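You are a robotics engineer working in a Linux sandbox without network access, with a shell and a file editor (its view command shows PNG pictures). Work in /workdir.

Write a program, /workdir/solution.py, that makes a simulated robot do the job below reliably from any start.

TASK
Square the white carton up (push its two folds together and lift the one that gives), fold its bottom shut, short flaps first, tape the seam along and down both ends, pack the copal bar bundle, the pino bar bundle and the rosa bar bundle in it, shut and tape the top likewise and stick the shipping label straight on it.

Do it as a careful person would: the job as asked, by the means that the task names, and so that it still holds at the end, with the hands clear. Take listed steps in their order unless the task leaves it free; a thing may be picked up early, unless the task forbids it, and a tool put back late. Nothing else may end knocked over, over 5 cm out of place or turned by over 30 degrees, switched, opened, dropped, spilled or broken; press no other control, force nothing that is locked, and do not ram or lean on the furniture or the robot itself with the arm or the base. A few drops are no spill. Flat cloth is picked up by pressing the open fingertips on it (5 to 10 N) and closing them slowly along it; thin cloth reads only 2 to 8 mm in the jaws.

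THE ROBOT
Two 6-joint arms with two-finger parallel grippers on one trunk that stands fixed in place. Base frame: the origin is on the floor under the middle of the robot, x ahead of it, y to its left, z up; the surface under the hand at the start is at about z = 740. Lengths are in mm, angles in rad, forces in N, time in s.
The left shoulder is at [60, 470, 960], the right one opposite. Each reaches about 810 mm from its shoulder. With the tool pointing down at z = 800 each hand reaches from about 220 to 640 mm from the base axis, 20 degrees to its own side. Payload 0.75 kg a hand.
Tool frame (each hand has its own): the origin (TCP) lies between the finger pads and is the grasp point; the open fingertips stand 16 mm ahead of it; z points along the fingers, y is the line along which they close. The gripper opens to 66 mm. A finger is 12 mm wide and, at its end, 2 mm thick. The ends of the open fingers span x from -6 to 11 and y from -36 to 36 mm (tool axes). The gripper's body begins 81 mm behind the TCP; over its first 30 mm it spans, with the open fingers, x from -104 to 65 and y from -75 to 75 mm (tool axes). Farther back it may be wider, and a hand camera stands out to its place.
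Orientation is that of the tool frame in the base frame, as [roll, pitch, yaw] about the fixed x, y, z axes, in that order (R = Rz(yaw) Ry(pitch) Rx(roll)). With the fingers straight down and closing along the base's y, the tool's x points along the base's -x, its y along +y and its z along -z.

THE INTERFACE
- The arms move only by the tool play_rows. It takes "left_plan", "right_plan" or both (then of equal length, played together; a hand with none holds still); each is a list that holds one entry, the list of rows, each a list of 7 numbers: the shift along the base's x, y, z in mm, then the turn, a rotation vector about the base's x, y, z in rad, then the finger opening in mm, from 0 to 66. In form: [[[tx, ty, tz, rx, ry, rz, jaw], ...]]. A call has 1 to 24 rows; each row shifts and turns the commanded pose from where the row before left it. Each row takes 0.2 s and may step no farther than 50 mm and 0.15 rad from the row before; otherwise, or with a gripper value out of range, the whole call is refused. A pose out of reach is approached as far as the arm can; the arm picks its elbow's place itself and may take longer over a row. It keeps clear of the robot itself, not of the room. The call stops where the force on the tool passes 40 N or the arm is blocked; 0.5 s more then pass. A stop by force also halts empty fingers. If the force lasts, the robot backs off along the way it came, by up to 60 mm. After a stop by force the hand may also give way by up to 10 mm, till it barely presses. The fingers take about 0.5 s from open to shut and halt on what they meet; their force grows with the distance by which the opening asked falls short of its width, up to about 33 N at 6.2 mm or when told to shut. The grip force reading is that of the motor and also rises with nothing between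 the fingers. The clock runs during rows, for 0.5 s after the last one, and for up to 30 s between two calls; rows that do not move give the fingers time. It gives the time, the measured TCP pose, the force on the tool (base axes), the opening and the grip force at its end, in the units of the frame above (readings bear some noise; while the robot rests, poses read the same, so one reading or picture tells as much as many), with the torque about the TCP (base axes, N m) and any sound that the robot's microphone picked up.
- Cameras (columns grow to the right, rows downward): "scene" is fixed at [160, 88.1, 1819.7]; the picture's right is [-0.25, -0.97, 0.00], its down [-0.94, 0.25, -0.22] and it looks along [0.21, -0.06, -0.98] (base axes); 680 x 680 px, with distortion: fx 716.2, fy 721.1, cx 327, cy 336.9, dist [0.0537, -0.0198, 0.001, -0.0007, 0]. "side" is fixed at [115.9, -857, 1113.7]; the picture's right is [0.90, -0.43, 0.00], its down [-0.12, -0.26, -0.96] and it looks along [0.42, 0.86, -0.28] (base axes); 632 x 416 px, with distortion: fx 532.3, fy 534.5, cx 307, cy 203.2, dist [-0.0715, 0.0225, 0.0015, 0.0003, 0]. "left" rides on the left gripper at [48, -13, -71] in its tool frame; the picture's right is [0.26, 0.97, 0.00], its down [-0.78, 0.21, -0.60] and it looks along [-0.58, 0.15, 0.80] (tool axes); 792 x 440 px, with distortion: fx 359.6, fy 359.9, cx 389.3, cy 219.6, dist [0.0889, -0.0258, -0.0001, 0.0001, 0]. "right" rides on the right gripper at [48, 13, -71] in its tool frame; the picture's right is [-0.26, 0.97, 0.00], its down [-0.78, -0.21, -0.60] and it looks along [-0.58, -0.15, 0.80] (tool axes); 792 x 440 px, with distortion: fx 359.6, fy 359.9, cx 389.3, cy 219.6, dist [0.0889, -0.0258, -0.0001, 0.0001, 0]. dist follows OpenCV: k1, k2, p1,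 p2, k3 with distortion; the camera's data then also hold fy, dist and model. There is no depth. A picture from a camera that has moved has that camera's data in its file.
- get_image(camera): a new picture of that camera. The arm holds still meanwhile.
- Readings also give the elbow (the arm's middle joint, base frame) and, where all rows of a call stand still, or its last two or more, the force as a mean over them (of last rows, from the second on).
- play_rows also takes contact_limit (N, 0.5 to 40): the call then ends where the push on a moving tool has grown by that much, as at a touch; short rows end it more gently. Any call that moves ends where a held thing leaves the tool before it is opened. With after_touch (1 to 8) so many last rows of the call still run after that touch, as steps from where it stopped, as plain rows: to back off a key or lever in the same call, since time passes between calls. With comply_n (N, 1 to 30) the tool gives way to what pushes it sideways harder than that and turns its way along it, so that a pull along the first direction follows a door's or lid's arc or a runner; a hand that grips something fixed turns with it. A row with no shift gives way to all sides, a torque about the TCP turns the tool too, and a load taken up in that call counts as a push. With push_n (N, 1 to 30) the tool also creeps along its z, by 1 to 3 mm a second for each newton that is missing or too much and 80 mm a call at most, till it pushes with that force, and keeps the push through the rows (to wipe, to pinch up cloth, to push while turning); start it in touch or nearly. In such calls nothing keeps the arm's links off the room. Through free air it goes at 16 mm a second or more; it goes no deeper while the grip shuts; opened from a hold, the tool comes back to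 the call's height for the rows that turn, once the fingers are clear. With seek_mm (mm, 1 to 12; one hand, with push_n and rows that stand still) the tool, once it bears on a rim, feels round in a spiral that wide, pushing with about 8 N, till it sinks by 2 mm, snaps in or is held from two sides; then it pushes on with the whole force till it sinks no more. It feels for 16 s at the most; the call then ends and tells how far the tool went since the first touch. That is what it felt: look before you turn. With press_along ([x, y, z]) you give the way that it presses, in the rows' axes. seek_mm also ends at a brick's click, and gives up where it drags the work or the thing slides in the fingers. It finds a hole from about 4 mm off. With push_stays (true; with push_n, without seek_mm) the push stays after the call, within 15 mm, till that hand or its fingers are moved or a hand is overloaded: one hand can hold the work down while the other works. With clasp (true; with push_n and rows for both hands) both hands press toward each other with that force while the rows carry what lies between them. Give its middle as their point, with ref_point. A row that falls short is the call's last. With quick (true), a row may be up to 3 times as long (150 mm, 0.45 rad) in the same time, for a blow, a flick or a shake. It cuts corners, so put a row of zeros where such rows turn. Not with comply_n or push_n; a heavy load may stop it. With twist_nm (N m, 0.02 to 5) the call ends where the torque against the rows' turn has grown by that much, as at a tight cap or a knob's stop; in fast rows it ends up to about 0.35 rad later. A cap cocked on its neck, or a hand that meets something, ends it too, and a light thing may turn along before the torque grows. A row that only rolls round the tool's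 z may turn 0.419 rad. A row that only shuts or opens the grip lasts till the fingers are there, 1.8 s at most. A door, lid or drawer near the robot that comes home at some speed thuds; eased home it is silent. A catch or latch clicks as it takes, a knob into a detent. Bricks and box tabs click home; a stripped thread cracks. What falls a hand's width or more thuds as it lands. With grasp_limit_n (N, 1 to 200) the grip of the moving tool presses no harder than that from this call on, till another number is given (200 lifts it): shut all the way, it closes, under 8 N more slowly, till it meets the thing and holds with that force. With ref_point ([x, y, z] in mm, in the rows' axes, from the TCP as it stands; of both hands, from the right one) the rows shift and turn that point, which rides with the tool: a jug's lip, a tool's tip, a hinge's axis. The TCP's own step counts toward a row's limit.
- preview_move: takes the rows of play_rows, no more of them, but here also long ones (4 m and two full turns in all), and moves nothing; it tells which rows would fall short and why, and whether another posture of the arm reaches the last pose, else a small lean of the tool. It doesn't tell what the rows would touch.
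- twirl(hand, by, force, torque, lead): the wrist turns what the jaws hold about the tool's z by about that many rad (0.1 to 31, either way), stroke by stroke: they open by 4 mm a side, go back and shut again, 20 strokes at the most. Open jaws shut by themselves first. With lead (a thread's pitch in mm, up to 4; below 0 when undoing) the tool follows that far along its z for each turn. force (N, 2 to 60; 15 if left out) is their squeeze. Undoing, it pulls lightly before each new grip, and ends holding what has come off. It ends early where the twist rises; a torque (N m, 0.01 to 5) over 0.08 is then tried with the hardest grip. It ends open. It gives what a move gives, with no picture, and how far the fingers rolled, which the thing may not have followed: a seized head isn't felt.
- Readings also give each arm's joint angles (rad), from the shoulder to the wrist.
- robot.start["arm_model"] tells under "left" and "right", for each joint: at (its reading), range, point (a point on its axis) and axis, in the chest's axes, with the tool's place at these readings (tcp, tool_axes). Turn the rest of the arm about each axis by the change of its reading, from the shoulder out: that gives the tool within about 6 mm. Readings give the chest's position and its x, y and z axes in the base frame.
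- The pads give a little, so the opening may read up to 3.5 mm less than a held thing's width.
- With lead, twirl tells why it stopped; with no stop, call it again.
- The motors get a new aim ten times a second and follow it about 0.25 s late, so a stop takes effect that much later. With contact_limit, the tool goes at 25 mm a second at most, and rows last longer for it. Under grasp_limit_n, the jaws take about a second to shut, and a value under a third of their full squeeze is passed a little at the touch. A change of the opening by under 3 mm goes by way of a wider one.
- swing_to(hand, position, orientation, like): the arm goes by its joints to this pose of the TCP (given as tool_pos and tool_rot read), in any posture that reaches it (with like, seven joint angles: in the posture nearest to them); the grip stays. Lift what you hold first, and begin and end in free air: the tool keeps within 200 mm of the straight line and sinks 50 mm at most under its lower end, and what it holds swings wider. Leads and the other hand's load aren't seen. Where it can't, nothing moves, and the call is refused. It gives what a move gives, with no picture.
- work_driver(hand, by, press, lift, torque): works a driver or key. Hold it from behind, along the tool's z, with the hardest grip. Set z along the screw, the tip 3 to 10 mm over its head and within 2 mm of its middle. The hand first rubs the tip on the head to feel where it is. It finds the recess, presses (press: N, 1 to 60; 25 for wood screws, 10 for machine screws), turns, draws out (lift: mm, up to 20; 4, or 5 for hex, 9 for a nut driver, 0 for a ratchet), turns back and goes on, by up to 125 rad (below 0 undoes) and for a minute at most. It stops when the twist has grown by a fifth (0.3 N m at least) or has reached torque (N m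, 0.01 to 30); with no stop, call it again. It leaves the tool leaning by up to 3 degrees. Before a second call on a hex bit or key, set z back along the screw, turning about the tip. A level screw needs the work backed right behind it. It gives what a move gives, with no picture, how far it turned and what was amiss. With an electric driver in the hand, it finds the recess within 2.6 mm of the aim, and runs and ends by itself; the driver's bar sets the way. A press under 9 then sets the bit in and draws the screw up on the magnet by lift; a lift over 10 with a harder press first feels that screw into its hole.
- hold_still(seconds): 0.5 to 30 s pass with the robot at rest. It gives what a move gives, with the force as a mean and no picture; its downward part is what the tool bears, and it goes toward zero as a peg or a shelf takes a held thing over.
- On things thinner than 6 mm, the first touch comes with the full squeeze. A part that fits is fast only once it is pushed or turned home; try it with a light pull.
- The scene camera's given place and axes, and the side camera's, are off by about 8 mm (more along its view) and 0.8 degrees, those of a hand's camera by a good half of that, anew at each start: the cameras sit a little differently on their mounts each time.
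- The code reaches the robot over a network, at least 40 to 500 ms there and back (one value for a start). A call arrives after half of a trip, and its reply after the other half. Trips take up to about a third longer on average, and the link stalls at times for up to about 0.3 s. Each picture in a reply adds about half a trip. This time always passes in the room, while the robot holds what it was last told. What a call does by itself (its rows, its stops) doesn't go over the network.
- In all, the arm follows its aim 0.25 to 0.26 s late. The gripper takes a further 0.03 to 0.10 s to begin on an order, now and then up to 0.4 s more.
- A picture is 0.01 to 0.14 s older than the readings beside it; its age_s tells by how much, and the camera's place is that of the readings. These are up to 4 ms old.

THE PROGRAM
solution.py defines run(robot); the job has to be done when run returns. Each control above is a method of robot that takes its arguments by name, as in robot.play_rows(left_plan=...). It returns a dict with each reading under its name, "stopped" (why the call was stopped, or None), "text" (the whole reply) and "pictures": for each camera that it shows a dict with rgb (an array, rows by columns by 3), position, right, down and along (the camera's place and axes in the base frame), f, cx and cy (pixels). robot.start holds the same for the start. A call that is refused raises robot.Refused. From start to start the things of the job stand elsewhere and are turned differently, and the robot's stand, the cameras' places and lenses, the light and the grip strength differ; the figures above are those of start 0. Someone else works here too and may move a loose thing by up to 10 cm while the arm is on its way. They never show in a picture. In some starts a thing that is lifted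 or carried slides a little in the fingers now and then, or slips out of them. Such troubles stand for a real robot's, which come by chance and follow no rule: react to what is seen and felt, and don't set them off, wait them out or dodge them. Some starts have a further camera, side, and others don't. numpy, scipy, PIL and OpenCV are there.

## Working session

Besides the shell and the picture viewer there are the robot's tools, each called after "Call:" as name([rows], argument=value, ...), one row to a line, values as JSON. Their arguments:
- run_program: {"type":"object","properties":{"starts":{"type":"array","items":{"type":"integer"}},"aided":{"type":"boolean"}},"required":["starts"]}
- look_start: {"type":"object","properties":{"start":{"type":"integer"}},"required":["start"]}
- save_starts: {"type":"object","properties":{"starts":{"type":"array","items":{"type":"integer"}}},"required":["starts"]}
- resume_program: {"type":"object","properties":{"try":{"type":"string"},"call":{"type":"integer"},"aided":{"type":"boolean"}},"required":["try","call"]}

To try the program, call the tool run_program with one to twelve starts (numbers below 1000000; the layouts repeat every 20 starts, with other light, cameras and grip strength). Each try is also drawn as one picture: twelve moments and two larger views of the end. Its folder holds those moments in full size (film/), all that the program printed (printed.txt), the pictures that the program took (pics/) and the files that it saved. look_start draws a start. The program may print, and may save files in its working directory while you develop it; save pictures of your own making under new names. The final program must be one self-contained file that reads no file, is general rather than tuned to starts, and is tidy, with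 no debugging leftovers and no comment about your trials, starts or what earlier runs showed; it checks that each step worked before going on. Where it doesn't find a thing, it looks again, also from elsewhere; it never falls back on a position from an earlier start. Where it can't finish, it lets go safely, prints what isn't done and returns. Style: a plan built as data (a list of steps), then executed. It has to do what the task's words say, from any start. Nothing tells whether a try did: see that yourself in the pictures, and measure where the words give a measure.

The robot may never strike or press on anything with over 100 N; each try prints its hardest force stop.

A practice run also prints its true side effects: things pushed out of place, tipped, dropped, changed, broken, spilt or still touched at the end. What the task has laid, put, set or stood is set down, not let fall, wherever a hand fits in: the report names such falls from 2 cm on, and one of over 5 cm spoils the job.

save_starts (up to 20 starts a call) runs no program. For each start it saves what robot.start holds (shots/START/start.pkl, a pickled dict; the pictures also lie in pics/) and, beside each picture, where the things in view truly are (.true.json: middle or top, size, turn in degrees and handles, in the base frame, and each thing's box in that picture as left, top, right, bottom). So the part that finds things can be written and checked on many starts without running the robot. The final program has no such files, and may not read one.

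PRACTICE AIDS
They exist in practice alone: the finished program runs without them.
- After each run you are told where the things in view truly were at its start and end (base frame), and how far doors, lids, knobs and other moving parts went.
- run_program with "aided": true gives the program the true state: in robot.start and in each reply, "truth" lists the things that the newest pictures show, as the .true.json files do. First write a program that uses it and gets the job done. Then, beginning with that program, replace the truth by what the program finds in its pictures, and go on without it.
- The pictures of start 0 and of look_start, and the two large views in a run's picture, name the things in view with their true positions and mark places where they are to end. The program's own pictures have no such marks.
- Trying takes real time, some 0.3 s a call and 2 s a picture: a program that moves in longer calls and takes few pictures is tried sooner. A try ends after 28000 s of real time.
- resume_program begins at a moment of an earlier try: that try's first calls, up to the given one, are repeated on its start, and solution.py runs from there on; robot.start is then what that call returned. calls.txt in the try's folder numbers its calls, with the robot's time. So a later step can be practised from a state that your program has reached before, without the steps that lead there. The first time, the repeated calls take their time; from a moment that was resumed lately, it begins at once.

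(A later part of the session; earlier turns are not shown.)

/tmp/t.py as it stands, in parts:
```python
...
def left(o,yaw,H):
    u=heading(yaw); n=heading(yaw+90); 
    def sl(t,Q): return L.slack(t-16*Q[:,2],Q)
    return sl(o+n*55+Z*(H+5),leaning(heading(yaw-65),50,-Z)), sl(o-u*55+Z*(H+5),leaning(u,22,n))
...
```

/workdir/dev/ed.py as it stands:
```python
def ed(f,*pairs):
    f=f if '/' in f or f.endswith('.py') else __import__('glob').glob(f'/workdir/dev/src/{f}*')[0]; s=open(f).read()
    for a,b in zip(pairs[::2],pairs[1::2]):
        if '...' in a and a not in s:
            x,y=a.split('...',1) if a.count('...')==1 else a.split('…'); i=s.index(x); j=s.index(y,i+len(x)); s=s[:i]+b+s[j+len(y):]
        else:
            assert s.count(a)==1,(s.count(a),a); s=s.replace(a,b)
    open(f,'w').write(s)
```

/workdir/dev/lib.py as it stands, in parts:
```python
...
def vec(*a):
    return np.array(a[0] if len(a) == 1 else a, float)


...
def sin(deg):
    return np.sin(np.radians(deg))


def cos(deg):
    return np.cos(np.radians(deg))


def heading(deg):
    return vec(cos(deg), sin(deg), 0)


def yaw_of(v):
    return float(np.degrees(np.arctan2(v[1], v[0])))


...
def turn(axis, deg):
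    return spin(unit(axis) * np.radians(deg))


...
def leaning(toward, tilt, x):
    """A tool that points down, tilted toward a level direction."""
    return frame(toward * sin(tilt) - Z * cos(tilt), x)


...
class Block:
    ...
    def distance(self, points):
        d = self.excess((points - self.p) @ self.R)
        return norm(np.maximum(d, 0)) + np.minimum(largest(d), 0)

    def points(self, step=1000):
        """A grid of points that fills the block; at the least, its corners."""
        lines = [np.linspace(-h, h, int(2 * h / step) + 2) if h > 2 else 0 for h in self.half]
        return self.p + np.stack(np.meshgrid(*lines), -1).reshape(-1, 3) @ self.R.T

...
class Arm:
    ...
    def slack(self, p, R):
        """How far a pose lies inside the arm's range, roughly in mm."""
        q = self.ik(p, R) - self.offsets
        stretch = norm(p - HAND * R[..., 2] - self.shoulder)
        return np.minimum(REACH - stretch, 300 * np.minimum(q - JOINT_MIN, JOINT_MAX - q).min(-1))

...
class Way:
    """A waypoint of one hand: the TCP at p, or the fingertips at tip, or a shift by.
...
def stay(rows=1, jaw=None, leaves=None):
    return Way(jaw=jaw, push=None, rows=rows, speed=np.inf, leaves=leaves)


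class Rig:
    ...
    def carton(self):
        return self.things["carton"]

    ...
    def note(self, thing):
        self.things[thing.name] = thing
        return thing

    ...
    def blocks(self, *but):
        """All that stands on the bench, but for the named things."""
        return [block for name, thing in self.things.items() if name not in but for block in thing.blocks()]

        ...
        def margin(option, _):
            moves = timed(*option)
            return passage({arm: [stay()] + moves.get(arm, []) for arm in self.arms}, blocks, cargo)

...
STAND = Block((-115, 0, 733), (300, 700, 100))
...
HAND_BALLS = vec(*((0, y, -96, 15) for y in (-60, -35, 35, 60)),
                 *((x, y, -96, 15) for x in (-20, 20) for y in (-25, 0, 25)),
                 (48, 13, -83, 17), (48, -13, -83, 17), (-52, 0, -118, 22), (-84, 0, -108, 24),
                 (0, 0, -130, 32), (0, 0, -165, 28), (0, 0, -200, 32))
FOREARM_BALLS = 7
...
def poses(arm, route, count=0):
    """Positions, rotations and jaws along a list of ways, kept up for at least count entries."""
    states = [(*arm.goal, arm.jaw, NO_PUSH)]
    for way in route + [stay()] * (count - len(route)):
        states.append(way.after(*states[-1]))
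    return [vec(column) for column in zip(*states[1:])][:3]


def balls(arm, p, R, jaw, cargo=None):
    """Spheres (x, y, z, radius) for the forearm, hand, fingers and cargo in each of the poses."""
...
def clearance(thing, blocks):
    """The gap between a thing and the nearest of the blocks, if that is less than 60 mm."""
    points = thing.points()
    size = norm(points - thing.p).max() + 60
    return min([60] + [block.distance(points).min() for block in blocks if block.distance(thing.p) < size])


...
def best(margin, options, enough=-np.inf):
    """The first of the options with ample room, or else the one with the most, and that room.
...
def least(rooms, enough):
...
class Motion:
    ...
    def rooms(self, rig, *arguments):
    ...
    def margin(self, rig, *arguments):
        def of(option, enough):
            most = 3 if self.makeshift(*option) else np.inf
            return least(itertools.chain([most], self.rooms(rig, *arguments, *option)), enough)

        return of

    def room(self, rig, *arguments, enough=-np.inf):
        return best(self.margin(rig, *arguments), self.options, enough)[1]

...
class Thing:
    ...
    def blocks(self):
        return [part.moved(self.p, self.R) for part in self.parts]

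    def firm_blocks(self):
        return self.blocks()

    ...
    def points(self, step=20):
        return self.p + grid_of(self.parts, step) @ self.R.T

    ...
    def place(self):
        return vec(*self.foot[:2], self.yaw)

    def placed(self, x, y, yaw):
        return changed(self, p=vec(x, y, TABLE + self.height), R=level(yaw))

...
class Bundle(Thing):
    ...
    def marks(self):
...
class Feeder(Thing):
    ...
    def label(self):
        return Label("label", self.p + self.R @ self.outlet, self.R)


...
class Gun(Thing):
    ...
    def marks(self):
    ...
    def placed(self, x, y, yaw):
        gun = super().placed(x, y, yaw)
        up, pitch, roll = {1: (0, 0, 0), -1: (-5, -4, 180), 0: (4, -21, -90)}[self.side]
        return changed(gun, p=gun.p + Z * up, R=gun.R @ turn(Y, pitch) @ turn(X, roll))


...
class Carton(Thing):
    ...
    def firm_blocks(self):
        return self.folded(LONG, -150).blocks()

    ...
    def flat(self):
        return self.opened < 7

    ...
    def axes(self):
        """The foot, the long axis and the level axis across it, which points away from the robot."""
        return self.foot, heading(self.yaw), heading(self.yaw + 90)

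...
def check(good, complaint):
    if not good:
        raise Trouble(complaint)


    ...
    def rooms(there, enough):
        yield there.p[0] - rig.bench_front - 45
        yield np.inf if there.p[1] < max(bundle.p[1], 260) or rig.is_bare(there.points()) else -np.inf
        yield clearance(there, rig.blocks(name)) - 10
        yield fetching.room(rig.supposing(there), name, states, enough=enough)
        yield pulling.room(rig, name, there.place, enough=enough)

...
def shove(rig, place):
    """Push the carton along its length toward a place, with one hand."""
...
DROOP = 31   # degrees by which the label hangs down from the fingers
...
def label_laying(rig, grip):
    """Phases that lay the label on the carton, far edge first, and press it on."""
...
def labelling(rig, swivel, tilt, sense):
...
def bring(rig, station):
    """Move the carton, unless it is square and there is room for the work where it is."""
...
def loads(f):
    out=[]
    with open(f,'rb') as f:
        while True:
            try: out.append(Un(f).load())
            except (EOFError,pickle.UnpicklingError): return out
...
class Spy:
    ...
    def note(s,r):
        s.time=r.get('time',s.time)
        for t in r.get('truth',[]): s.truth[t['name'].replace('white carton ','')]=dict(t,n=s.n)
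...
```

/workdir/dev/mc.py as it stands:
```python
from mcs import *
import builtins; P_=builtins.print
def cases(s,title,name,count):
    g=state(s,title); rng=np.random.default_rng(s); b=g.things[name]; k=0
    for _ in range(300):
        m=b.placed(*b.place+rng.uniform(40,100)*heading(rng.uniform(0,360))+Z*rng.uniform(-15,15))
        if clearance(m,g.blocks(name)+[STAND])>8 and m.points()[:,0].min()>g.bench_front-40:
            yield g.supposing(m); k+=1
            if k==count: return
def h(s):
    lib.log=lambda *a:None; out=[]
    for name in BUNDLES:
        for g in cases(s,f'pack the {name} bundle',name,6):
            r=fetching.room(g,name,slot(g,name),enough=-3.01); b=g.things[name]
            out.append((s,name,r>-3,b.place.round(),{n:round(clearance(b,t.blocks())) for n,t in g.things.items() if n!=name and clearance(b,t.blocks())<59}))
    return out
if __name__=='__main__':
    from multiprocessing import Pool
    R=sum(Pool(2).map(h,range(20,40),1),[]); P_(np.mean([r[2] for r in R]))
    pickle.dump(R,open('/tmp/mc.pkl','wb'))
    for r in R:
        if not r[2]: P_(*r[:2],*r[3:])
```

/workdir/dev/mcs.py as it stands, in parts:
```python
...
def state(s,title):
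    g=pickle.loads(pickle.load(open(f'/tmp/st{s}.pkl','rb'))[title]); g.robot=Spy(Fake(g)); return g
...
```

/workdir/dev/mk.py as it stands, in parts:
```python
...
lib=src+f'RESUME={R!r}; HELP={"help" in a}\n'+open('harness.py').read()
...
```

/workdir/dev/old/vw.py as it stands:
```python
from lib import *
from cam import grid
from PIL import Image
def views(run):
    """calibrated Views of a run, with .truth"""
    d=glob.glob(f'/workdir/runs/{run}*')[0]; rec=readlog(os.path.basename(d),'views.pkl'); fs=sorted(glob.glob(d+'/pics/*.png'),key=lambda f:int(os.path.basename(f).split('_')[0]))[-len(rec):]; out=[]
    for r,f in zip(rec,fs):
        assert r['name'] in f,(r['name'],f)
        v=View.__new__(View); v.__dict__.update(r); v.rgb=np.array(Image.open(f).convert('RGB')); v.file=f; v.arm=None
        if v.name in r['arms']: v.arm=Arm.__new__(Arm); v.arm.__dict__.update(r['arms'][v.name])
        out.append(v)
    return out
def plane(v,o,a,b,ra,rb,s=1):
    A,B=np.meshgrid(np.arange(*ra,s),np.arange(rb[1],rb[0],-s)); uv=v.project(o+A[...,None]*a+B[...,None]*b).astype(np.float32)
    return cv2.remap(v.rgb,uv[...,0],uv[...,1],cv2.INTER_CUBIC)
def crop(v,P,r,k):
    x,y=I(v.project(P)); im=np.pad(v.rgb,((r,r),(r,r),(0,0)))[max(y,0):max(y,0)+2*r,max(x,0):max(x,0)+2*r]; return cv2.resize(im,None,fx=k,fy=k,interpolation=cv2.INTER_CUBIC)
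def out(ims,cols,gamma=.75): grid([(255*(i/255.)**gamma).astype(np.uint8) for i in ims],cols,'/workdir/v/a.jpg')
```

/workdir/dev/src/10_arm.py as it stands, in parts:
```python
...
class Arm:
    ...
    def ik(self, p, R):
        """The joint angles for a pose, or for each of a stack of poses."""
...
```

View /workdir/v/a.jpg

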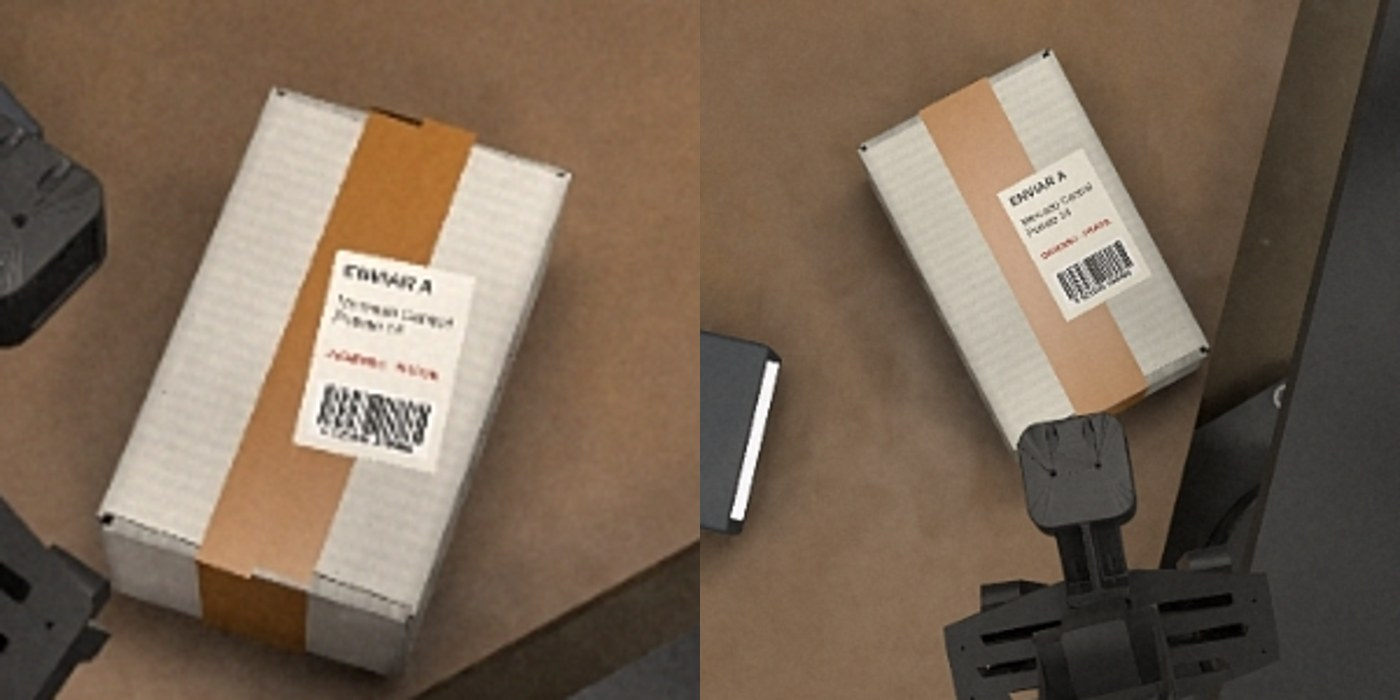

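```bash
cd /workdir/dev; export OMP_NUM_THREADS=1; python3 - <<'E'
from ed import ed
ed('65','''DROOP = 31   # degrees by which the label hangs down from the fingers


''','',
'''    ahead = heading(yaw_of(flat.R[:, 2]))
    span = np.max((label.points(1000) - flat.tip) @ ahead)
''','''    ahead, span = heading(yaw_of(flat.R[:, 2])), np.max((label.points(1000) - flat.tip) @ u)
''',
'span * (ahead * (1 - cos(angle))','span * (u * (1 - cos(angle))',
'''    seen = heading(np.degrees(np.arctan2(sin(swivel) * cos(DROOP), cos(swivel))))   # from above, as it hangs
    yield from label_laying(rig, (grip[0], leaning(seen, tilt, np.cross(Z, seen) * sense)))
''','''    even = turn(Y, slope) @ leaning(toward, 90, across)   # the label hangs with its far edge level
    yield from label_laying(rig, (grip[0], even))
''',
'''    toward = heading(swivel)
    grip, back = (vec(-31, 0, 0), leaning(toward, tilt, np.cross(Z, toward) * sense)), -label.R @ toward''',
'''    toward, across, slope = heading(swivel), heading(swivel + 90 * sense), min((90 - tilt) / cos(swivel), 32)
    grip, back = (vec(-31, 0, 0), leaning(toward, tilt, across)), -label.R @ toward''')
E
./mk.py; cat > t1.py <<'E'
from mc import *
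import lib
lib.log=lambda *a:None
for s in (31,32,33,34):
  for pl in ((355,-150,-46),(355,-150,-40),(337,-186,-52),(345,-168,-46),(360,-160,-52)):
    g=state(s,'stick the label on'); g.note(g.carton.placed(*pl))
    f=g.things['feeder']
    rs={}
    for o in labelling.options:
        r=least(labelling.rooms(g,*o),-99)
        rs[o[0],o[2]]=max(rs.get((o[0],o[2]),-999),r)
    P_(s,pl,{k:round(v) for k,v in sorted(rs.items())},best(labelling.margin(g),labelling.options))
E
timeout 500 python3 t1.py 2>&1 | tail -22; cp lib.py /tmp/lib_new.py; git status 2>/dev/null | head -2
```

```text
23 18:04
31 (355, -150, -46) {(-37, -1): -11, (-37, 1): -266, (-30, -1): 24, (-30, 1): -257, (-15, -1): -29, (-15, 1): -29, (0, -1): -2, (0, 1): 20, (15, -1): -273, (15, 1): 11} ((0, 58, 1), np.float64(19.757050661104515))
31 (355, -150, -40) {(-37, -1): -11, (-37, 1): -261, (-30, -1): 2, (-30, 1): -1, (-15, -1): 23, (-15, 1): 20, (0, -1): -17, (0, 1): 16, (15, -1): -274, (15, 1): 9} ((0, 58, 1), np.float64(15.721866777495528))
31 (337, -186, -52) {(-37, -1): -11, (-37, 1): -276, (-30, -1): 24, (-30, 1): -262, (-15, -1): -231, (-15, 1): -231, (0, -1): -265, (0, 1): 18, (15, -1): -274, (15, 1): 7} ((0, 58, 1), np.float64(17.56893496948303))
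31 (345, -168, -46) {(-37, -1): -11, (-37, 1): -277, (-30, -1): 24, (-30, 1): -256, (-15, -1): -3, (-15, 1): -3, (0, -1): -28, (0, 1): 16, (15, -1): -275, (15, 1): 7} ((0, 58, 1), np.float64(15.990984729405504))
31 (360, -160, -52) {(-37, -1): -11, (-37, 1): -277, (-30, -1): 24, (-30, 1): -265, (-15, -1): -29, (-15, 1): -29, (0, -1): -7, (0, 1): 20, (15, -1): -272, (15, 1): 13} ((0, 58, 1), np.float64(19.757050661104458))
32 (355, -150, -46) {(-37, -1): 3, (-37, 1): -266, (-30, -1): -6, (-30, 1): -257, (-15, -1): -14, (-15, 1): -14, (0, -1): -34, (0, 1): -22, (15, -1): -275, (15, 1): -54} ((-37, 65, -1), np.float64(3.4242181553350086))
32 (355, -150, -40) {(-37, -1): 11, (-37, 1): -261, (-30, -1): 0, (-30, 1): 9, (-15, -1): -14, (-15, 1): -11, (0, -1): -34, (0, 1): -22, (15, -1): -275, (15, 1): -54} ((-37, 65, -1), np.float64(11.207089510660385))
32 (337, -186, -52) {(-37, -1): 16, (-37, 1): -276, (-30, -1): 17, (-30, 1): -263, (-15, -1): -233, (-15, 1): -233, (0, -1): -265, (0, 1): -22, (15, -1): -276, (15, 1): -54} ((-30, 65, -1), np.float64(17.080072552134666))
32 (345, -168, -46) {(-37, -1): 16, (-37, 1): -265, (-30, -1): 10, (-30, 1): -256, (-15, -1): -7, (-15, 1): -1, (0, -1): -34, (0, 1): -22, (15, -1): -276, (15, 1): -54} ((-30, 65, -1), np.float64(10.126330292750598))
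32 (360, -160, -52) {(-37, -1): -2, (-37, 1): -277, (-30, -1): -9, (-30, 1): -265, (-15, -1): -36, (-15, 1): -36, (0, -1): -34, (0, 1): -22, (15, -1): -275, (15, 1): -54} ((-37, 65, -1), np.float64(-1.9237725104925616))
33 (355, -150, -46) {(-37, -1): 16, (-37, 1): -266, (-30, -1): 20, (-30, 1): -257, (-15, -1): -4, (-15, 1): -4, (0, -1): -11, (0, 1): 7, (15, -1): -273, (15, 1): -9} ((-30, 65, -1), np.float64(19.917925298169123))
33 (355, -150, -40) {(-37, -1): 16, (-37, 1): -260, (-30, -1): 3, (-30, 1): -11, (-15, -1): 15, (-15, 1): 18, (0, -1): -24, (0, 1): 13, (15, -1): -276, (15, 1): -15} ((0, 58, 1), np.float64(12.672856700963742))
33 (337, -186, -52) {(-37, -1): 16, (-37, 1): -276, (-30, -1): 20, (-30, 1): -262, (-15, -1): -224, (-15, 1): -224, (0, -1): -265, (0, 1): 18, (15, -1): -274, (15, 1): 6} ((0, 58, 1), np.float64(17.56893496948303))
33 (345, -168, -46) {(-37, -1): 16, (-37, 1): -275, (-30, -1): 20, (-30, 1): -255, (-15, -1): 2, (-15, 1): 2, (0, -1): -37, (0, 1): 16, (15, -1): -275, (15, 1): -11} ((0, 58, 1), np.float64(15.990984729405504))
33 (360, -160, -52) {(-37, -1): 16, (-37, 1): -277, (-30, -1): 20, (-30, 1): -265, (-15, -1): -24, (-15, 1): -26, (0, -1): -18, (0, 1): 12, (15, -1): -271, (15, 1): -11} ((0, 58, 1), np.float64(11.812705599537193))
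34 (355, -150, -46) {(-37, -1): -14, (-37, 1): -266, (-30, -1): 24, (-30, 1): -257, (-15, -1): 1, (-15, 1): 1, (0, -1): -1, (0, 1): 20, (15, -1): -273, (15, 1): 13} ((0, 58, 1), np.float64(19.757050661104515))
34 (355, -150, -40) {(-37, -1): -14, (-37, 1): -261, (-30, -1): 21, (-30, 1): -12, (-15, -1): 23, (-15, 1): 24, (0, -1): -15, (0, 1): 16, (15, -1): -276, (15, 1): 9} ((0, 58, 1), np.float64(15.721866777495528))
34 (337, -186, -52) {(-37, -1): -14, (-37, 1): -276, (-30, -1): 24, (-30, 1): -262, (-15, -1): -227, (-15, 1): -227, (0, -1): -265, (0, 1): 18, (15, -1): -274, (15, 1): 7} ((0, 58, 1), np.float64(17.56893496948303))
34 (345, -168, -46) {(-37, -1): -14, (-37, 1): -275, (-30, -1): 24, (-30, 1): -255, (-15, -1): 16, (-15, 1): 16, (0, -1): -27, (0, 1): 16, (15, -1): -275, (15, 1): 7} ((0, 58, 1), np.float64(15.990984729405504))
34 (360, -160, -52) {(-37, -1): -14, (-37, 1): -277, (-30, -1): 24, (-30, 1): -265, (-15, -1): -11, (-15, 1): -17, (0, -1): -8, (0, 1): 20, (15, -1): -271, (15, 1): 14} ((0, 65, 1), np.float64(10.586207050928437))
```

```bash
cd /workdir/dev; export OMP_NUM_THREADS=1; cat > t1.py <<'E'
from mc import *
import lib
from vw import loads
lib.log=lambda *a:None
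def detail(g,o):
    ways={}
    for phase in labelling.phases(g,*o):
        done=max(map(len,ways.values()),default=0)
        for arm,route in phase.items():
            before=ways.get(arm,route[:1]*done); ways[arm]=before+[stay()]*(done-len(before))+route
    n=max(map(len,ways.values())); p,R,jaw=poses(g.left,ways[g.left],n); B=balls(g.left,p,R,jaw)
    sl=g.left.slack(p,R); out={'slack':(round(sl.min()),np.unravel_index(sl.argmin(),sl.shape))}
    for name in ('feeder','carton'):
        bare=B[:,:FOREARM_BALLS+len(HAND_BALLS)]
        d=np.min([b.distance(bare[...,:3])-bare[...,3] for b in g.things[name].firm_blocks()],0); out[name]=(round(d.min()),tuple(map(int,np.unravel_index(d.argmin(),d.shape))))
    return out
for pl in ((355,-150,-46),(360,-160,-52)):
    g=state(32,'stick the label on'); g.note(g.carton.placed(*pl))
    for o in labelling.options:
        if o[0]<=-30 and o[2]==-1: P_(pl,o,round(least(labelling.rooms(g,*o),-99)),detail(g,o))
for r in ('076_start72','077_start92','083_start112','083_start113','077_start93'):
    g=loads(f'/workdir/runs/{r}/marks.pkl')[-1]['rig']; P_(r,g.carton.place.round(),g.things['feeder'].place.round())
    h=state(20+int(r[9:])%20,'stick the label on'); h.note(h.carton.placed(*g.carton.place)); h.note(h.things['feeder'].placed(*g.things['feeder'].place)); P_(best(labelling.margin(h),labelling.options))
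E
timeout 500 python3 t1.py 2>&1 | tail -22
```

```text
(355, -150, -46) (-30, 65, -1) -6 {'slack': (41, (np.int64(7),)), 'feeder': (73, (2, 12)), 'carton': (-6, (1, 17))}
(355, -150, -46) (-30, 58, -1) -43 {'slack': (-43, (np.int64(7),)), 'feeder': (75, (2, 13)), 'carton': (4, (1, 17))}
(355, -150, -46) (-37, 65, -1) 3 {'slack': (61, (np.int64(7),)), 'feeder': (71, (2, 12)), 'carton': (3, (1, 17))}
(355, -150, -46) (-37, 58, -1) -261 {'slack': (-23, (np.int64(7),)), 'feeder': (73, (2, 13)), 'carton': (11, (1, 17))}
(360, -160, -52) (-30, 65, -1) -9 {'slack': (41, (np.int64(7),)), 'feeder': (73, (2, 12)), 'carton': (-9, (1, 17))}
(360, -160, -52) (-30, 58, -1) -43 {'slack': (-43, (np.int64(7),)), 'feeder': (75, (2, 13)), 'carton': (3, (1, 17))}
(360, -160, -52) (-37, 65, -1) -2 {'slack': (61, (np.int64(7),)), 'feeder': (66, (14, 20)), 'carton': (-2, (1, 17))}
(360, -160, -52) (-37, 58, -1) -261 {'slack': (-23, (np.int64(7),)), 'feeder': (67, (14, 20)), 'carton': (7, (1, 17))}
076_start72 [ 353. -152.  -49.] [557. -24.  11.]
((-37, 65, -1), np.float64(1.5662363734408764))
077_start92 [ 372. -205.  -58.] [558. -25.  10.]
((-30, 65, -1), np.float64(14.893957964777776))
083_start112 [ 354. -146.  -49.] [558. -26.  11.]
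((-37, 65, -1), np.float64(-2.3387101917290654))
083_start113 [ 356. -149.  -49.] [548.  12.   2.]
((-30, 65, -1), np.float64(19.917925298169123))
077_start93 [ 354. -165.  -46.] [547.  12.   2.]
((0, 58, 1), np.float64(17.757936578873682))
```

```bash
cd /workdir/dev; export OMP_NUM_THREADS=1; sed -n 1,97p src/10_arm.py; cat >> t1.py <<'E'
g=state(32,'stick the label on'); g.note(g.carton.placed(354,-146,-49))
for o in [(s,t,-1) for s in (-30,-37,-45) for t in (65,61,58)]:
    P_(o,round(least(labelling.rooms(g,*o),-99)),detail(g,o))
o=(-37,58,-1); route=[w for ph in labelling.phases(g,*o) for w in ph.get(g.left,[])]
p,R,j=poses(g.left,route); P_(np.c_[p.round(),np.degrees(g.left.ik(p,R)).round()])
E
timeout 500 python3 t1.py 2>&1 | tail -32
```

```text
# ---------------------------------------------------------------- arms

UPPER_ARM = vec(59.55, 0, 300)
FOREARM = 300.0
HAND = 199.8
TIP = 16.0
REACH = 598.0
JOINT_MIN = vec(-3.0, -1.7, 0.06, -3.0, 0.12, -3.02)
JOINT_MAX = vec(3.0, 1.19, 3.05, 3.0, 2.16, 3.02)
FRICTION = vec(3, 5, 5, 6, 4.5, 7) / 1000             # rad by which a joint stops short
LOAD_FRICTION = vec(0, 2.3, 1.2, 0, 0, 0) / 1000      # and more, per N m that it carries
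COMPLIANCE = vec(5, 3.9, 1.7, 11, 4.5, 15) / 1000     # rad by which a joint yields per N m


class Arm:
    """Kinematics of one arm, with the joint offsets found by calibration."""

    def __init__(self, name, side):
        self.name = name
        self.side = side
        self.shoulder = vec(60, 470 * side, 960)
        self.offsets = np.zeros(6)   # true joint angles minus their readings
        self.read = None             # joint readings
        self.aim = None              # pose that the robot is being told
        self.goal = None             # true pose that the hand is meant to have
        self.lead = np.zeros(6)      # way in which each joint last moved
        self.jaw = 66.0
        self.push = np.zeros(3)      # force that the fingertips are meant to exert
        self.carried = 0.0, Z        # weight in the hand and its place in the tool frame

    def chain(self, q):
        """A point and the direction of each joint axis, and the tool pose."""
        s = -self.side
        upper = about_z(s * q[0]) @ about_y(q[1])
        elbow = self.shoulder + upper @ UPPER_ARM
        fore = upper @ about_y(q[2]) @ about_z(s * q[3])
        wrist = elbow + FOREARM * fore[:, 2]
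        R = fore @ about_y(q[4]) @ about_z(s * q[5])
        points = vec(self.shoulder, self.shoulder, elbow, wrist, wrist, wrist)
        axes = vec(s * Z, upper[:, 1], upper[:, 1], s * fore[:, 2], fore[:, 1], s * R[:, 2])
        return points, axes, (wrist + HAND * R[:, 2], R)

    def fk(self, q):
        return self.chain(q)[2]

    def ik(self, p, R):
        """The joint angles for a pose, or for each of a stack of poses."""
        s = -self.side
        w = p - HAND * R[..., 2] - self.shoulder
        upper, d = norm(UPPER_ARM), np.clip(norm(w), 50, 605)
        pan, dip = np.arctan2(w[..., 1], w[..., 0]), np.arctan2(norm(w[..., :2]), w[..., 2])
        lift = dip - np.arccos((upper**2 + d**2 - FOREARM**2) / (2 * upper * d))
        lift -= np.arctan2(UPPER_ARM[0], UPPER_ARM[2])
        fore = dip + np.arccos((FOREARM**2 + d**2 - upper**2) / (2 * FOREARM * d))
        M = (about_y(-fore) @ about_z(-pan) @ R).T
        return vec(s * pan, lift, fore - lift, s * np.arctan2(M[2, 1], M[2, 0]),
                   np.arccos(np.clip(M[2, 2], -1, 1)), s * np.arctan2(M[1, 2], -M[0, 2])).T

    def slack(self, p, R):
        """How far a pose lies inside the arm's range, roughly in mm."""
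        q = self.ik(p, R) - self.offsets
        stretch = norm(p - HAND * R[..., 2] - self.shoulder)
        return np.minimum(REACH - stretch, 300 * np.minimum(q - JOINT_MIN, JOINT_MAX - q).min(-1))

    def load(self, q, push):
        """Torque on each joint from the weights and from a push of the fingertips."""
        points, axes, (p, R) = self.chain(q)
        shoulder, elbow, wrist = points[1:4]
        forces = ((2, -7.8 * Z, 0.3 * shoulder + 0.7 * elbow), (3, -7.4 * Z, 0.35 * elbow + 0.65 * wrist),
                  (6, -7.3 * Z, wrist + R @ vec(-10, 0, 95)), (6, -push, p + TIP * R[:, 2]),
                  (6, -self.carried[0] * Z, p + R @ self.carried[1]))
        return sum((np.cross(at - points, force) * axes).sum(1) * (np.arange(6) < joints)
                   for joints, force, at in forces) / 1000

    @property
    def pose(self):
        return self.fk(self.read + self.offsets)

    @property
    def tip(self):
        p, R = self.pose
        return p + TIP * R[:, 2]

    def toward(self, point):
        """The level direction from the shoulder to a point."""
        return heading(yaw_of(point - self.shoulder))

    def aim_for(self, p, R, push):
        """Take on a new goal; give the aim that makes up for the joints' friction and give."""
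        q = self.ik(p, R)
        self.lead = np.clip(self.lead + (q - self.ik(*self.goal)) / 0.0015, -1, 1)
        self.goal, self.push = (p, R), push
        load = self.load(q, push)
        friction = FRICTION + LOAD_FRICTION * np.abs(load)
        return self.fk(q - self.offsets + friction * self.lead - COMPLIANCE * load)


((-30, 65, -1), np.float64(19.917925298169123))
077_start93 [ 354. -165.  -46.] [547.  12.   2.]
((0, 58, 1), np.float64(17.757936578873682))
(-30, 65, -1) -9 {'slack': (41, (np.int64(7),)), 'feeder': (73, (2, 12)), 'carton': (-9, (1, 17))}
(-30, 61, -1) -6 {'slack': (-6, (np.int64(7),)), 'feeder': (74, (2, 13)), 'carton': (-2, (1, 17))}
(-30, 58, -1) -43 {'slack': (-43, (np.int64(7),)), 'feeder': (75, (2, 13)), 'carton': (3, (1, 17))}
(-37, 65, -1) -2 {'slack': (61, (np.int64(7),)), 'feeder': (71, (2, 12)), 'carton': (-2, (1, 17))}
(-37, 61, -1) -1 {'slack': (-1, (np.int64(7),)), 'feeder': (72, (2, 13)), 'carton': (3, (1, 17))}
(-37, 58, -1) -261 {'slack': (-23, (np.int64(7),)), 'feeder': (73, (2, 13)), 'carton': (7, (1, 17))}
(-45, 65, -1) 7 {'slack': (79, (np.int64(8),)), 'feeder': (57, (14, 20)), 'carton': (7, (14, 10))}
(-45, 61, -1) 7 {'slack': (12, (np.int64(7),)), 'feeder': (57, (14, 20)), 'carton': (7, (14, 10))}
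(-45, 58, -1) -250 {'slack': (-9, (np.int64(7),)), 'feeder': (57, (14, 20)), 'carton': (7, (14, 10))}
[[ 447.  -16.  903.   60.   35.   88.  -83.   29. -169.]
 [ 449.  -17.  823.   60.   45.   87. -100.   29. -149.]
 [ 478.  -31.  823.   58.   49.   79.  -93.   27. -158.]
 [ 478.  -31.  823.   58.   49.   79.  -93.   27. -158.]
 [ 478.  -31.  823.   58.   49.   79.  -93.   27. -158.]
 [ 474.  -29.  838.   58.   47.   80.  -91.   27. -160.]
 [ 447.  -16.  878.   60.   38.   88.  -89.   28. -162.]
 [ 447.  -16.  948.   60.   31.   86.  -72.   30.  179.]
 [ 321. -139.  946.   58.   38.   78.   85.   29.   12.]
 [ 321. -139.  899.   58.   43.   79.   96.   29.   -1.]
 [ 321. -139.  899.   58.   43.   79.   96.   29.   -1.]
 [ 320. -138.  889.   58.   44.   80.   98.   29.   -4.]
 [ 316. -133.  879.   59.   44.   82.  102.   29.   -8.]
 [ 313. -130.  866.   59.   45.   83.  106.   30.  -12.]
 [ 311. -128.  853.   59.   46.   84.  109.   30.  -16.]
 [ 311. -128.  857.   59.   45.   84.  108.   30.  -15.]
 [ 311. -128.  857.   59.   45.   84.  108.   30.  -15.]
 [ 312.  -98.  861.   57.   41.   92.  112.   33.  -20.]
 [ 312.  -68.  891.   55.   34.   99.  109.   34.  -19.]
 [ 312.   32.  971.   45.   13.  115.   96.   40.  -10.]]
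```

```bash
cd /workdir/dev; export OMP_NUM_THREADS=1; python3 - <<'E'
from ed import ed
ed('65','''Way(by=40 * Z + 30 * back, speed=40), Way(by=70 * Z)]}''','''Way(by=40 * Z + 30 * back, speed=40),
                      Way(by=70 * Z, R=label.R @ leaning(toward, 65, across))]}''')
E
./mk.py; cat > t1.py <<'E'
from mc import *
import lib
lib.log=lambda *a:None
for s in range(20,40):
  out=[]
  for pl in ((355,-150,-46),(354,-146,-49),(355,-150,-40),(337,-186,-52),(360,-160,-52),(355,-132,-46),(373,-168,-34)):
    g=state(s,'stick the label on'); g.note(g.carton.placed(*pl))
    o,r=best(labelling.margin(g),labelling.options); out.append(f'{o} {r:.0f}')
  P_(s,*out,sep=' | ')
E
timeout 500 python3 t1.py 2>&1 | tail -22; sed -n 1,218p src/30_rig.py
```

```text
23 18:07
20 | (0, 58, 1) 20 | (0, 65, 1) 12 | (0, 58, 1) 16 | (0, 58, 1) 18 | (0, 65, 1) 24 | (0, 58, 1) 20 | (0, 58, 1) 19
21 | (0, 58, 1) 20 | (0, 65, 1) 12 | (0, 58, 1) 16 | (0, 58, 1) 18 | (0, 65, 1) 24 | (0, 58, 1) 20 | (0, 58, 1) 19
22 | (0, 58, 1) 20 | (0, 65, 1) 12 | (0, 58, 1) 16 | (0, 58, 1) 18 | (0, 65, 1) 24 | (0, 58, 1) 20 | (0, 58, 1) 19
23 | (0, 58, 1) 13 | (-30, 65, -1) 20 | (0, 58, 1) 10 | (0, 58, 1) 18 | (0, 65, 1) 11 | (-30, 65, -1) 20 | (0, 58, 1) 19
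24 | (0, 58, 1) 20 | (0, 65, 1) 12 | (0, 58, 1) 16 | (0, 58, 1) 18 | (0, 65, 1) 24 | (0, 58, 1) 20 | (0, 58, 1) 19
25 | (0, 58, 1) 20 | (0, 65, 1) 12 | (0, 58, 1) 16 | (0, 58, 1) 18 | (0, 65, 1) 24 | (0, 58, 1) 20 | (0, 58, 1) 19
26 | (0, 58, 1) 20 | (0, 65, 1) 12 | (0, 58, 1) 16 | (0, 58, 1) 18 | (0, 65, 1) 24 | (0, 58, 1) 20 | (0, 58, 1) 19
27 | (0, 58, 1) 20 | (0, 65, 1) 12 | (0, 58, 1) 16 | (0, 58, 1) 18 | (0, 65, 1) 24 | (0, 58, 1) 20 | (0, 58, 1) 19
28 | (0, 58, 1) 20 | (0, 65, 1) 12 | (0, 58, 1) 16 | (0, 58, 1) 18 | (0, 65, 1) 24 | (0, 58, 1) 20 | (0, 58, 1) 19
29 | (0, 58, 1) 20 | (0, 65, -1) 12 | (0, 58, 1) 16 | (0, 58, 1) 18 | (0, 58, 1) 20 | (0, 58, 1) 20 | (0, 58, 1) 19
30 | (0, 58, 1) 20 | (0, 65, 1) 12 | (0, 58, 1) 16 | (0, 58, 1) 18 | (0, 65, 1) 24 | (0, 58, 1) 20 | (0, 58, 1) 19
31 | (0, 58, 1) 20 | (0, 58, 1) 20 | (0, 58, 1) 16 | (0, 58, 1) 18 | (0, 58, 1) 20 | (0, 58, 1) 20 | (0, 58, 1) 19
32 | (-37, 58, -1) 11 | (-37, 58, -1) 7 | (-37, 65, -1) 11 | (-30, 65, -1) 17 | (-37, 58, -1) 7 | (-37, 58, -1) 4 | (-37, 65, -1) 16
33 | (-30, 65, -1) 20 | (-30, 65, -1) 20 | (0, 58, 1) 13 | (0, 58, 1) 18 | (0, 58, 1) 12 | (-30, 65, -1) 20 | (0, 58, 1) 19
34 | (0, 58, 1) 20 | (0, 65, -1) 12 | (0, 58, 1) 16 | (0, 58, 1) 18 | (0, 65, 1) 11 | (0, 58, 1) 20 | (0, 58, 1) 19
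35 | (0, 58, 1) 20 | (0, 65, 1) 12 | (0, 58, 1) 16 | (0, 58, 1) 18 | (0, 65, 1) 24 | (0, 58, 1) 20 | (0, 58, 1) 19
36 | (0, 58, 1) 20 | (0, 65, 1) 12 | (0, 58, 1) 16 | (0, 58, 1) 18 | (0, 65, 1) 24 | (0, 58, 1) 20 | (0, 58, 1) 19
37 | (0, 58, 1) 20 | (0, 65, 1) 12 | (0, 58, 1) 16 | (0, 58, 1) 18 | (0, 65, 1) 24 | (0, 58, 1) 20 | (0, 58, 1) 19
38 | (0, 58, 1) 20 | (0, 65, 1) 12 | (0, 58, 1) 16 | (0, 58, 1) 18 | (0, 65, 1) 24 | (0, 58, 1) 20 | (0, 58, 1) 19
39 | (0, 58, 1) 20 | (0, 58, 1) 20 | (0, 58, 1) 16 | (0, 58, 1) 18 | (0, 65, 1) 14 | (0, 58, 1) 20 | (0, 58, 1) 19
# ---------------------------------------------------------------- the robot

NO_PUSH = np.zeros(3)
CALL_ROWS = 24


class Way:
    """A waypoint of one hand: the TCP at p, or the fingertips at tip, or a shift by.

    Turn and jaw stay as they are if left out; the push ends unless it is given again.
    The hand goes there in a straight line, or with hop by any route through free air.
    leaves is a thing that the hand acts on, as it is meant to be by then.
    """

    def __init__(self, p=None, R=None, jaw=None, tip=None, by=None, push=NO_PUSH,
                 rows=1, speed=150, hop=False, leaves=None):
        self.p, self.R, self.jaw, self.tip, self.by, self.push = p, R, jaw, tip, by, push
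        self.rows, self.speed, self.hop, self.leaves = rows, speed, hop, leaves

    def after(self, p, R, jaw, push=NO_PUSH):
        R = R if self.R is None else self.R
        if self.p is not None:
            p = self.p
        if self.tip is not None:
            p = self.tip - TIP * R[:, 2]
        if self.by is not None:
            p = p + self.by
        return p, R, jaw if self.jaw is None else self.jaw, push if self.push is None else self.push


def stay(rows=1, jaw=None, leaves=None):
    return Way(jaw=jaw, push=None, rows=rows, speed=np.inf, leaves=leaves)


class Rig:
    """The robot, moved and read in true coordinates, and what it knows of the bench."""

    def __init__(self, robot):
        self.robot = robot
        self.left, self.right = self.arms = Arm("left", 1), Arm("right", -1)
        self.fixed_cameras = [c for c in ("scene", "side") if c in robot.start["pictures"]]
        self.camera_errors, self.whites = {}, {}
        self.origin = np.zeros(3)   # where the origin of the robot's readings lies
        self.album = []             # the views taken for the calibration
        self.things = {}            # by name, as they should be by now
        self.last_seen = {}
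        self.heard = ""
        self.fold_trim = 0.0        # how much higher than usual the flat carton's fold is to be pushed
        self.tapings = collections.Counter()   # how often each end of the carton has been taped
        self.bare = None            # which cells of BENCH_GRID were bare bench at first
        self.take(robot.start)
        self.rest_here()

    @property
    def carton(self):
        return self.things["carton"]

    @property
    def bench_front(self):
        return BENCH_GRID[np.argmax(self.bare.sum(1) > 60), 0, 0]

    def is_bare(self, points):
        cells = np.rint((points - BENCH_GRID[0, 0]) / CELL).astype(int)[:, :2]
        return self.bare[tuple(np.clip(cells, 0, vec(self.bare.shape) - 1).astype(int).T)].mean() > 0.95

    def other(self, arm):
        return self.right if arm is self.left else self.left

    def note(self, thing):
        self.things[thing.name] = thing
        return thing

    def supposing(self, thing):
        return changed(self, things={**self.things, thing.name: thing})

    def blocks(self, *but):
        """All that stands on the bench, but for the named things."""
        return [block for name, thing in self.things.items() if name not in but for block in thing.blocks()]

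    def shift_origin(self, shift):
        self.origin = self.origin + shift
        for arm in self.arms:
            arm.shoulder = arm.shoulder + shift
            arm.aim, arm.goal = ((p + shift, R) for p, R in (arm.aim, arm.goal))

    def take(self, reply):
        self.heard += str(reply.get("heard", ""))
        for arm in self.arms:
            R = Rotation.from_euler("xyz", reply[arm.name + "_tool_rot"]).as_matrix()
            arm.read = arm.ik(self.origin + reply[arm.name + "_tool_pos"], R)
            arm.width = reply[arm.name + "_gripper_width"]
            arm.force = vec(reply[arm.name + "_wrist_force"])

    def rest_here(self):
        self.unsure = {arm.name for arm in self.arms}
        for arm in self.arms:
            arm.aim, arm.goal, arm.push = arm.fk(arm.read), arm.pose, NO_PUSH

    def call(self, control, **arguments):
        try:
            reply = getattr(self.robot, control)(**arguments)
        except self.robot.Refused as refusal:
            self.rest_here()
            raise Trouble(f"a move was refused ({refusal})") from refusal
        self.take(reply)
        if reply.get("stopped") or any("out of reach" in key for key in reply):
            self.rest_here()
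            raise Trouble(f"a move was cut short ({reply['stopped'] or 'out of reach'})")

    def look(self, camera):
        picture = self.robot.get_image(camera=camera)["pictures"][camera]
        view = View(camera, picture, self.arms, self.origin).correct(self.camera_errors.get(camera, np.zeros(6)))
        return view.develop(self.whites[camera]) if self.whites else view

    def glance(self, *arms):
        """New pictures from the fixed cameras and from these hands."""
        self.call("hold_still", seconds=0.5)
        return [self.look(camera) for camera in (*self.fixed_cameras, *(arm.name for arm in arms))]

    def swing(self, arm, p, R):
        """Go to a pose by an absolute command, which also makes the aim known."""
        arm.aim = arm.aim_for(p, R, NO_PUSH)
        self.call("swing_to", hand=arm.name, position=(arm.aim[0] - self.origin).tolist(),
                  orientation=Rotation.from_matrix(arm.aim[1]).as_euler("xyz").tolist(),
                  like=np.insert(arm.ik(*arm.aim), 2, 0).tolist())
        self.unsure.discard(arm.name)

    def play(self, paths, **options):
        """Follow {arm: [(p, R, jaw, push), ...]}, one entry a row."""
        for arm, path in paths.items():
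            if min(arm.slack(*station[:2]) for station in path) < min(-4, arm.slack(*arm.goal) - 1):
                raise Trouble(f"the {arm.name} hand cannot reach there")
        rows = []
        for stations in zip(*paths.values()):
            steps = []
            for arm, (p, R, jaw, push) in zip(paths, stations):
                old, arm.aim, arm.jaw = arm.aim, arm.aim_for(p, R, push), jaw
                steps.append(np.r_[arm.aim[0] - old[0], rotvec(arm.aim[1] @ old[1].T), jaw])
            steps = vec(steps)
            parts = int(max(norm(steps[:, :3]).max() / 49, norm(steps[:, 3:6]).max() / 0.148)) + 1
            steps[:, :6] /= parts
            rows += [steps] * parts
        for first in range(0, len(rows), CALL_ROWS):
            plans = {arm.name + "_plan": [vec(rows[first:first + CALL_ROWS])[:, k].tolist()]
                     for k, arm in enumerate(paths)}
            self.call("play_rows", **plans, **options)

    def follow(self, legs, **options):
        """Move through [{arm: Way}, ...] in straight lines."""
        paths = {arm: [(*arm.goal, arm.jaw, arm.push)] for arm in legs[0]}
        for leg in legs:
            ends = [(paths[arm][-1], way.after(*paths[arm][-1])) for arm, way in leg.items()]
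            count = max(max(way.rows, int(np.ceil(stride(a, b) / (0.2 * way.speed) - 1e-6)))
                        for way, (a, b) in zip(leg.values(), ends))
            for path, (a, b) in zip(paths.values(), ends):
                path += [(a[0] + t * (b[0] - a[0]), spin(t * rotvec(b[1] @ a[1].T)) @ a[1],
                          b[2], a[3] + t * (b[3] - a[3])) for t in fractions(count)]
        self.play({arm: path[1:] for arm, path in paths.items()}, **options)

    def travel(self, leg):
        """Move to {arm: Way} through free air, by the plainest route that keeps clear."""
        routes, cargo = {}, {}
        for arm, way in leg.items():
            p, R, jaw, _ = way.after(*arm.goal, arm.jaw)
            routes[arm] = detours(arm, p, R, jaw, 250 if way.leaves else 500)
            if way.leaves:
                cargo[arm] = (way.leaves.points(30) - p) @ R
        blocks = self.blocks(*(way.leaves.name for way in leg.values() if way.leaves))

        def timed(waiting, *picks):
            moves = {arm: routes[arm][pick] for arm, pick in zip(routes, picks)}
            if waiting:
                moves[waiting] = [stay()] * len(moves[self.other(waiting)]) + moves[waiting]
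            return moves

        def margin(option, _):
            moves = timed(*option)
            return passage({arm: [stay()] + moves.get(arm, []) for arm in self.arms}, blocks, cargo)

        orders = (None, *leg) if len(leg) > 1 else (None,)
        options = mixes(orders, *(range(len(route)) for route in routes.values()))
        self.go(timed(*choose("move the hands", margin, options)))
        for arm in leg:
            if arm.name in self.unsure or norm(arm.pose[0] - arm.goal[0]) > 9:
                self.swing(arm, *arm.goal)

    def go(self, *phases, **options):
        """Move through phases of the form {arm: [Way, ...]}, the hands in step."""
        for phase in phases:
            legs = [dict(zip(phase, ways)) for ways in itertools.zip_longest(*phase.values(), fillvalue=stay())]
            for hops, some in itertools.groupby(legs, lambda leg: any(way.hop for way in leg.values())):
                some = list(some)
                if hops:
                    for leg in some:
                        self.travel({arm: way for arm, way in leg.items() if way.hop})
                else:
                    self.follow(some, **options)
                self.things.update({way.leaves.name: way.leaves for leg in some for way in leg.values() if way.leaves})

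    def park(self, *arms):
        arms = [arm for arm in arms if norm(arm.goal[0] - parked(arm)[0]) > 20]
        self.go({arm: [Way(*parked(arm), hop=True)] for arm in arms})

    def trim(self, arm, height):
        """Bring the fingertips as near to a height as the joints' friction lets them come."""
        for _ in range(4):
            if abs(height - arm.tip[2]) > 0.7:
                self.go({arm: [Way(by=0.7 * (height - arm.tip[2]) * Z)]})

    def feel_down(self, *arms):
        """Lower the hands bit by bit till they rest on the bench; give their tips' heights over it."""
        free = {arm: arm.force[2] for arm in arms}
        for _ in range(7):
            self.go({arm: [Way(by=-1.5 * Z)] for arm in free})
            free = {arm: min(force, arm.force[2]) for arm, force in free.items() if arm.force[2] < force + 4.5}
        return {arm: np.clip(arm.tip[2] - TABLE, -4, 3) for arm in arms}
```

```bash
cd /workdir/dev; export OMP_NUM_THREADS=1; cat ../runs/086_start130/printed.txt | cut -c1-200; python3 - <<'E'
from ed import ed
ed('70','''        check(attempt < 2, "the carton does not stay where it is put")
        if more < -3:
            shove(rig, station.usual)
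''','''        check(attempt < 2, "the carton does not stay where it is put")
        if more < -3 or mover.room(rig, place) < -3:
            shove(rig, station.usual if more < -3 else place)
''')
ed('60','''    """Push the carton along its length toward a place, with one hand."""
    carton, u = rig.carton, rig.carton.axes[1]
    along = (place - carton.place) @ u
    check(carton.stands and abs(along) > 15, "there is no room for the carton")
''','''    """Push the carton along its length with one hand: toward a place or, if that is near, toward the left arm."""
    carton, u = rig.carton, rig.carton.axes[1]
    check(carton.stands, "there is no room for the carton")
    along = (place - carton.place) @ u
    along = along if abs(along) > 22 else -22
''')
E
./mk.py; cat > t1.py <<'E'
from mc import *
import lib,time
lib.log=lambda *a:None
def h(a):
    s,title,st,d=a
    g=state(s,title); g.note(g.carton.placed(*g.carton.place+vec(d))); p0=g.carton.place.round(); t=time.time(); tr=[]
    if clearance(g.carton,g.blocks('carton')+[STAND])<2: return f'{a} blocked'
    for k in range(4):
        try: bring(g,globals()[st]); tr.append('ok'); break
        except Trouble as e: tr.append(str(e))
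    return f'{s} {st} {p0} -> {g.carton.place.round()} {tr} {time.time()-t:.0f}s'
if __name__=='__main__':
    from multiprocessing import Pool
    A=[(s,t,st,d) for s in (30,20,32) for t,st in (('place the carton to shut its bottom','TAPING'),('place the carton to turn it over','TURNING'),('place the carton to label it','LABELLING')) for d in ((10,-10,0),(18,-18,-5),(6,-6,6))]
    for r in Pool(2).imap(h,A): P_(r,flush=True)
E
nproc; timeout 420 python3 t1.py 2>&1 | tail -32
```

```text
Could not place the carton to shut its bottom: there is no room to carry the carton by its short flaps.
Could not place the carton to shut its bottom: there is no room to carry the carton by its short flaps.
Could not place the carton to shut its bottom: there is no room to carry the carton by its short flaps.
Could not place the carton to shut its bottom: there is no room to carry the carton by its short flaps.
Could not place the carton to shut its bottom: there is no room to carry the carton by its short flaps.
Could not place the carton to shut its bottom: there is no room to carry the carton by its short flaps.
Not done: place the carton to shut its bottom; fold the short bottom flaps; fold the long bottom flaps; take the tape gun for the bottom; tape the bottom; lay the tape gun back after the bottom; check
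23 18:07
1
30 TAPING [ 352. -195.  -22.] -> [ 319. -186.  -52.] ['ok'] 47s
30 TAPING [ 360. -203.  -27.] -> [ 319. -186.  -52.] ['ok'] 48s
30 TAPING [ 348. -191.  -16.] -> [ 319. -186.  -52.] ['ok'] 42s
30 TURNING [ 329. -196.  -52.] -> [ 350. -110.  -62.] ['ok'] 0s
30 TURNING [ 337. -204.  -57.] -> [ 350. -110.  -62.] ['ok'] 0s
30 TURNING [ 325. -192.  -46.] -> [ 350. -110.  -62.] ['ok'] 0s
30 LABELLING [ 347. -196.  -52.] -> [ 347. -196.  -52.] ['ok'] 0s
30 LABELLING [ 355. -204.  -57.] -> [ 355. -204.  -57.] ['ok'] 0s
30 LABELLING [ 343. -192.  -46.] -> [ 343. -192.  -46.] ['ok'] 0s
20 TAPING [ 370. -189.  -25.] -> [ 337. -150.  -40.] ['ok'] 4s
20 TAPING [ 378. -197.  -30.] -> [ 355. -150.  -46.] ['ok'] 46s
20 TAPING [ 366. -185.  -19.] -> [ 337. -150.  -40.] ['ok'] 4s
20 TURNING [ 347. -160.  -40.] -> [ 350. -110.  -68.] ['ok'] 0s
20 TURNING [ 355. -168.  -45.] -> [ 350. -110.  -68.] ['ok'] 0s
20 TURNING [ 343. -156.  -34.] -> [ 350. -110.  -68.] ['ok'] 0s
20 LABELLING [ 365. -160.  -46.] -> [ 365. -160.  -46.] ['ok'] 0s
20 LABELLING [ 373. -168.  -51.] -> [ 373. -168.  -51.] ['ok'] 0s
20 LABELLING [ 361. -156.  -40.] -> [ 361. -156.  -40.] ['ok'] 0s
32 TAPING [ 370. -189.  -25.] -> [ 337. -150.  -40.] ['ok'] 4s
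32 TAPING [ 378. -197.  -30.] -> [ 355. -150.  -46.] ['ok'] 39s
32 TAPING [ 366. -185.  -19.] -> [ 337. -150.  -40.] ['ok'] 4s
32 TURNING [ 347. -160.  -40.] -> [ 350. -110.  -62.] ['ok'] 0s
32 TURNING [ 355. -168.  -45.] -> [ 350. -110.  -62.] ['ok'] 0s
32 TURNING [ 343. -156.  -34.] -> [ 350. -110.  -62.] ['ok'] 0s
32 LABELLING [ 365. -160.  -46.] -> [ 365. -160.  -46.] ['ok'] 0s
32 LABELLING [ 373. -168.  -51.] -> [ 373. -168.  -51.] ['ok'] 0s
32 LABELLING [ 361. -156.  -40.] -> [ 361. -156.  -40.] ['ok'] 0s
```

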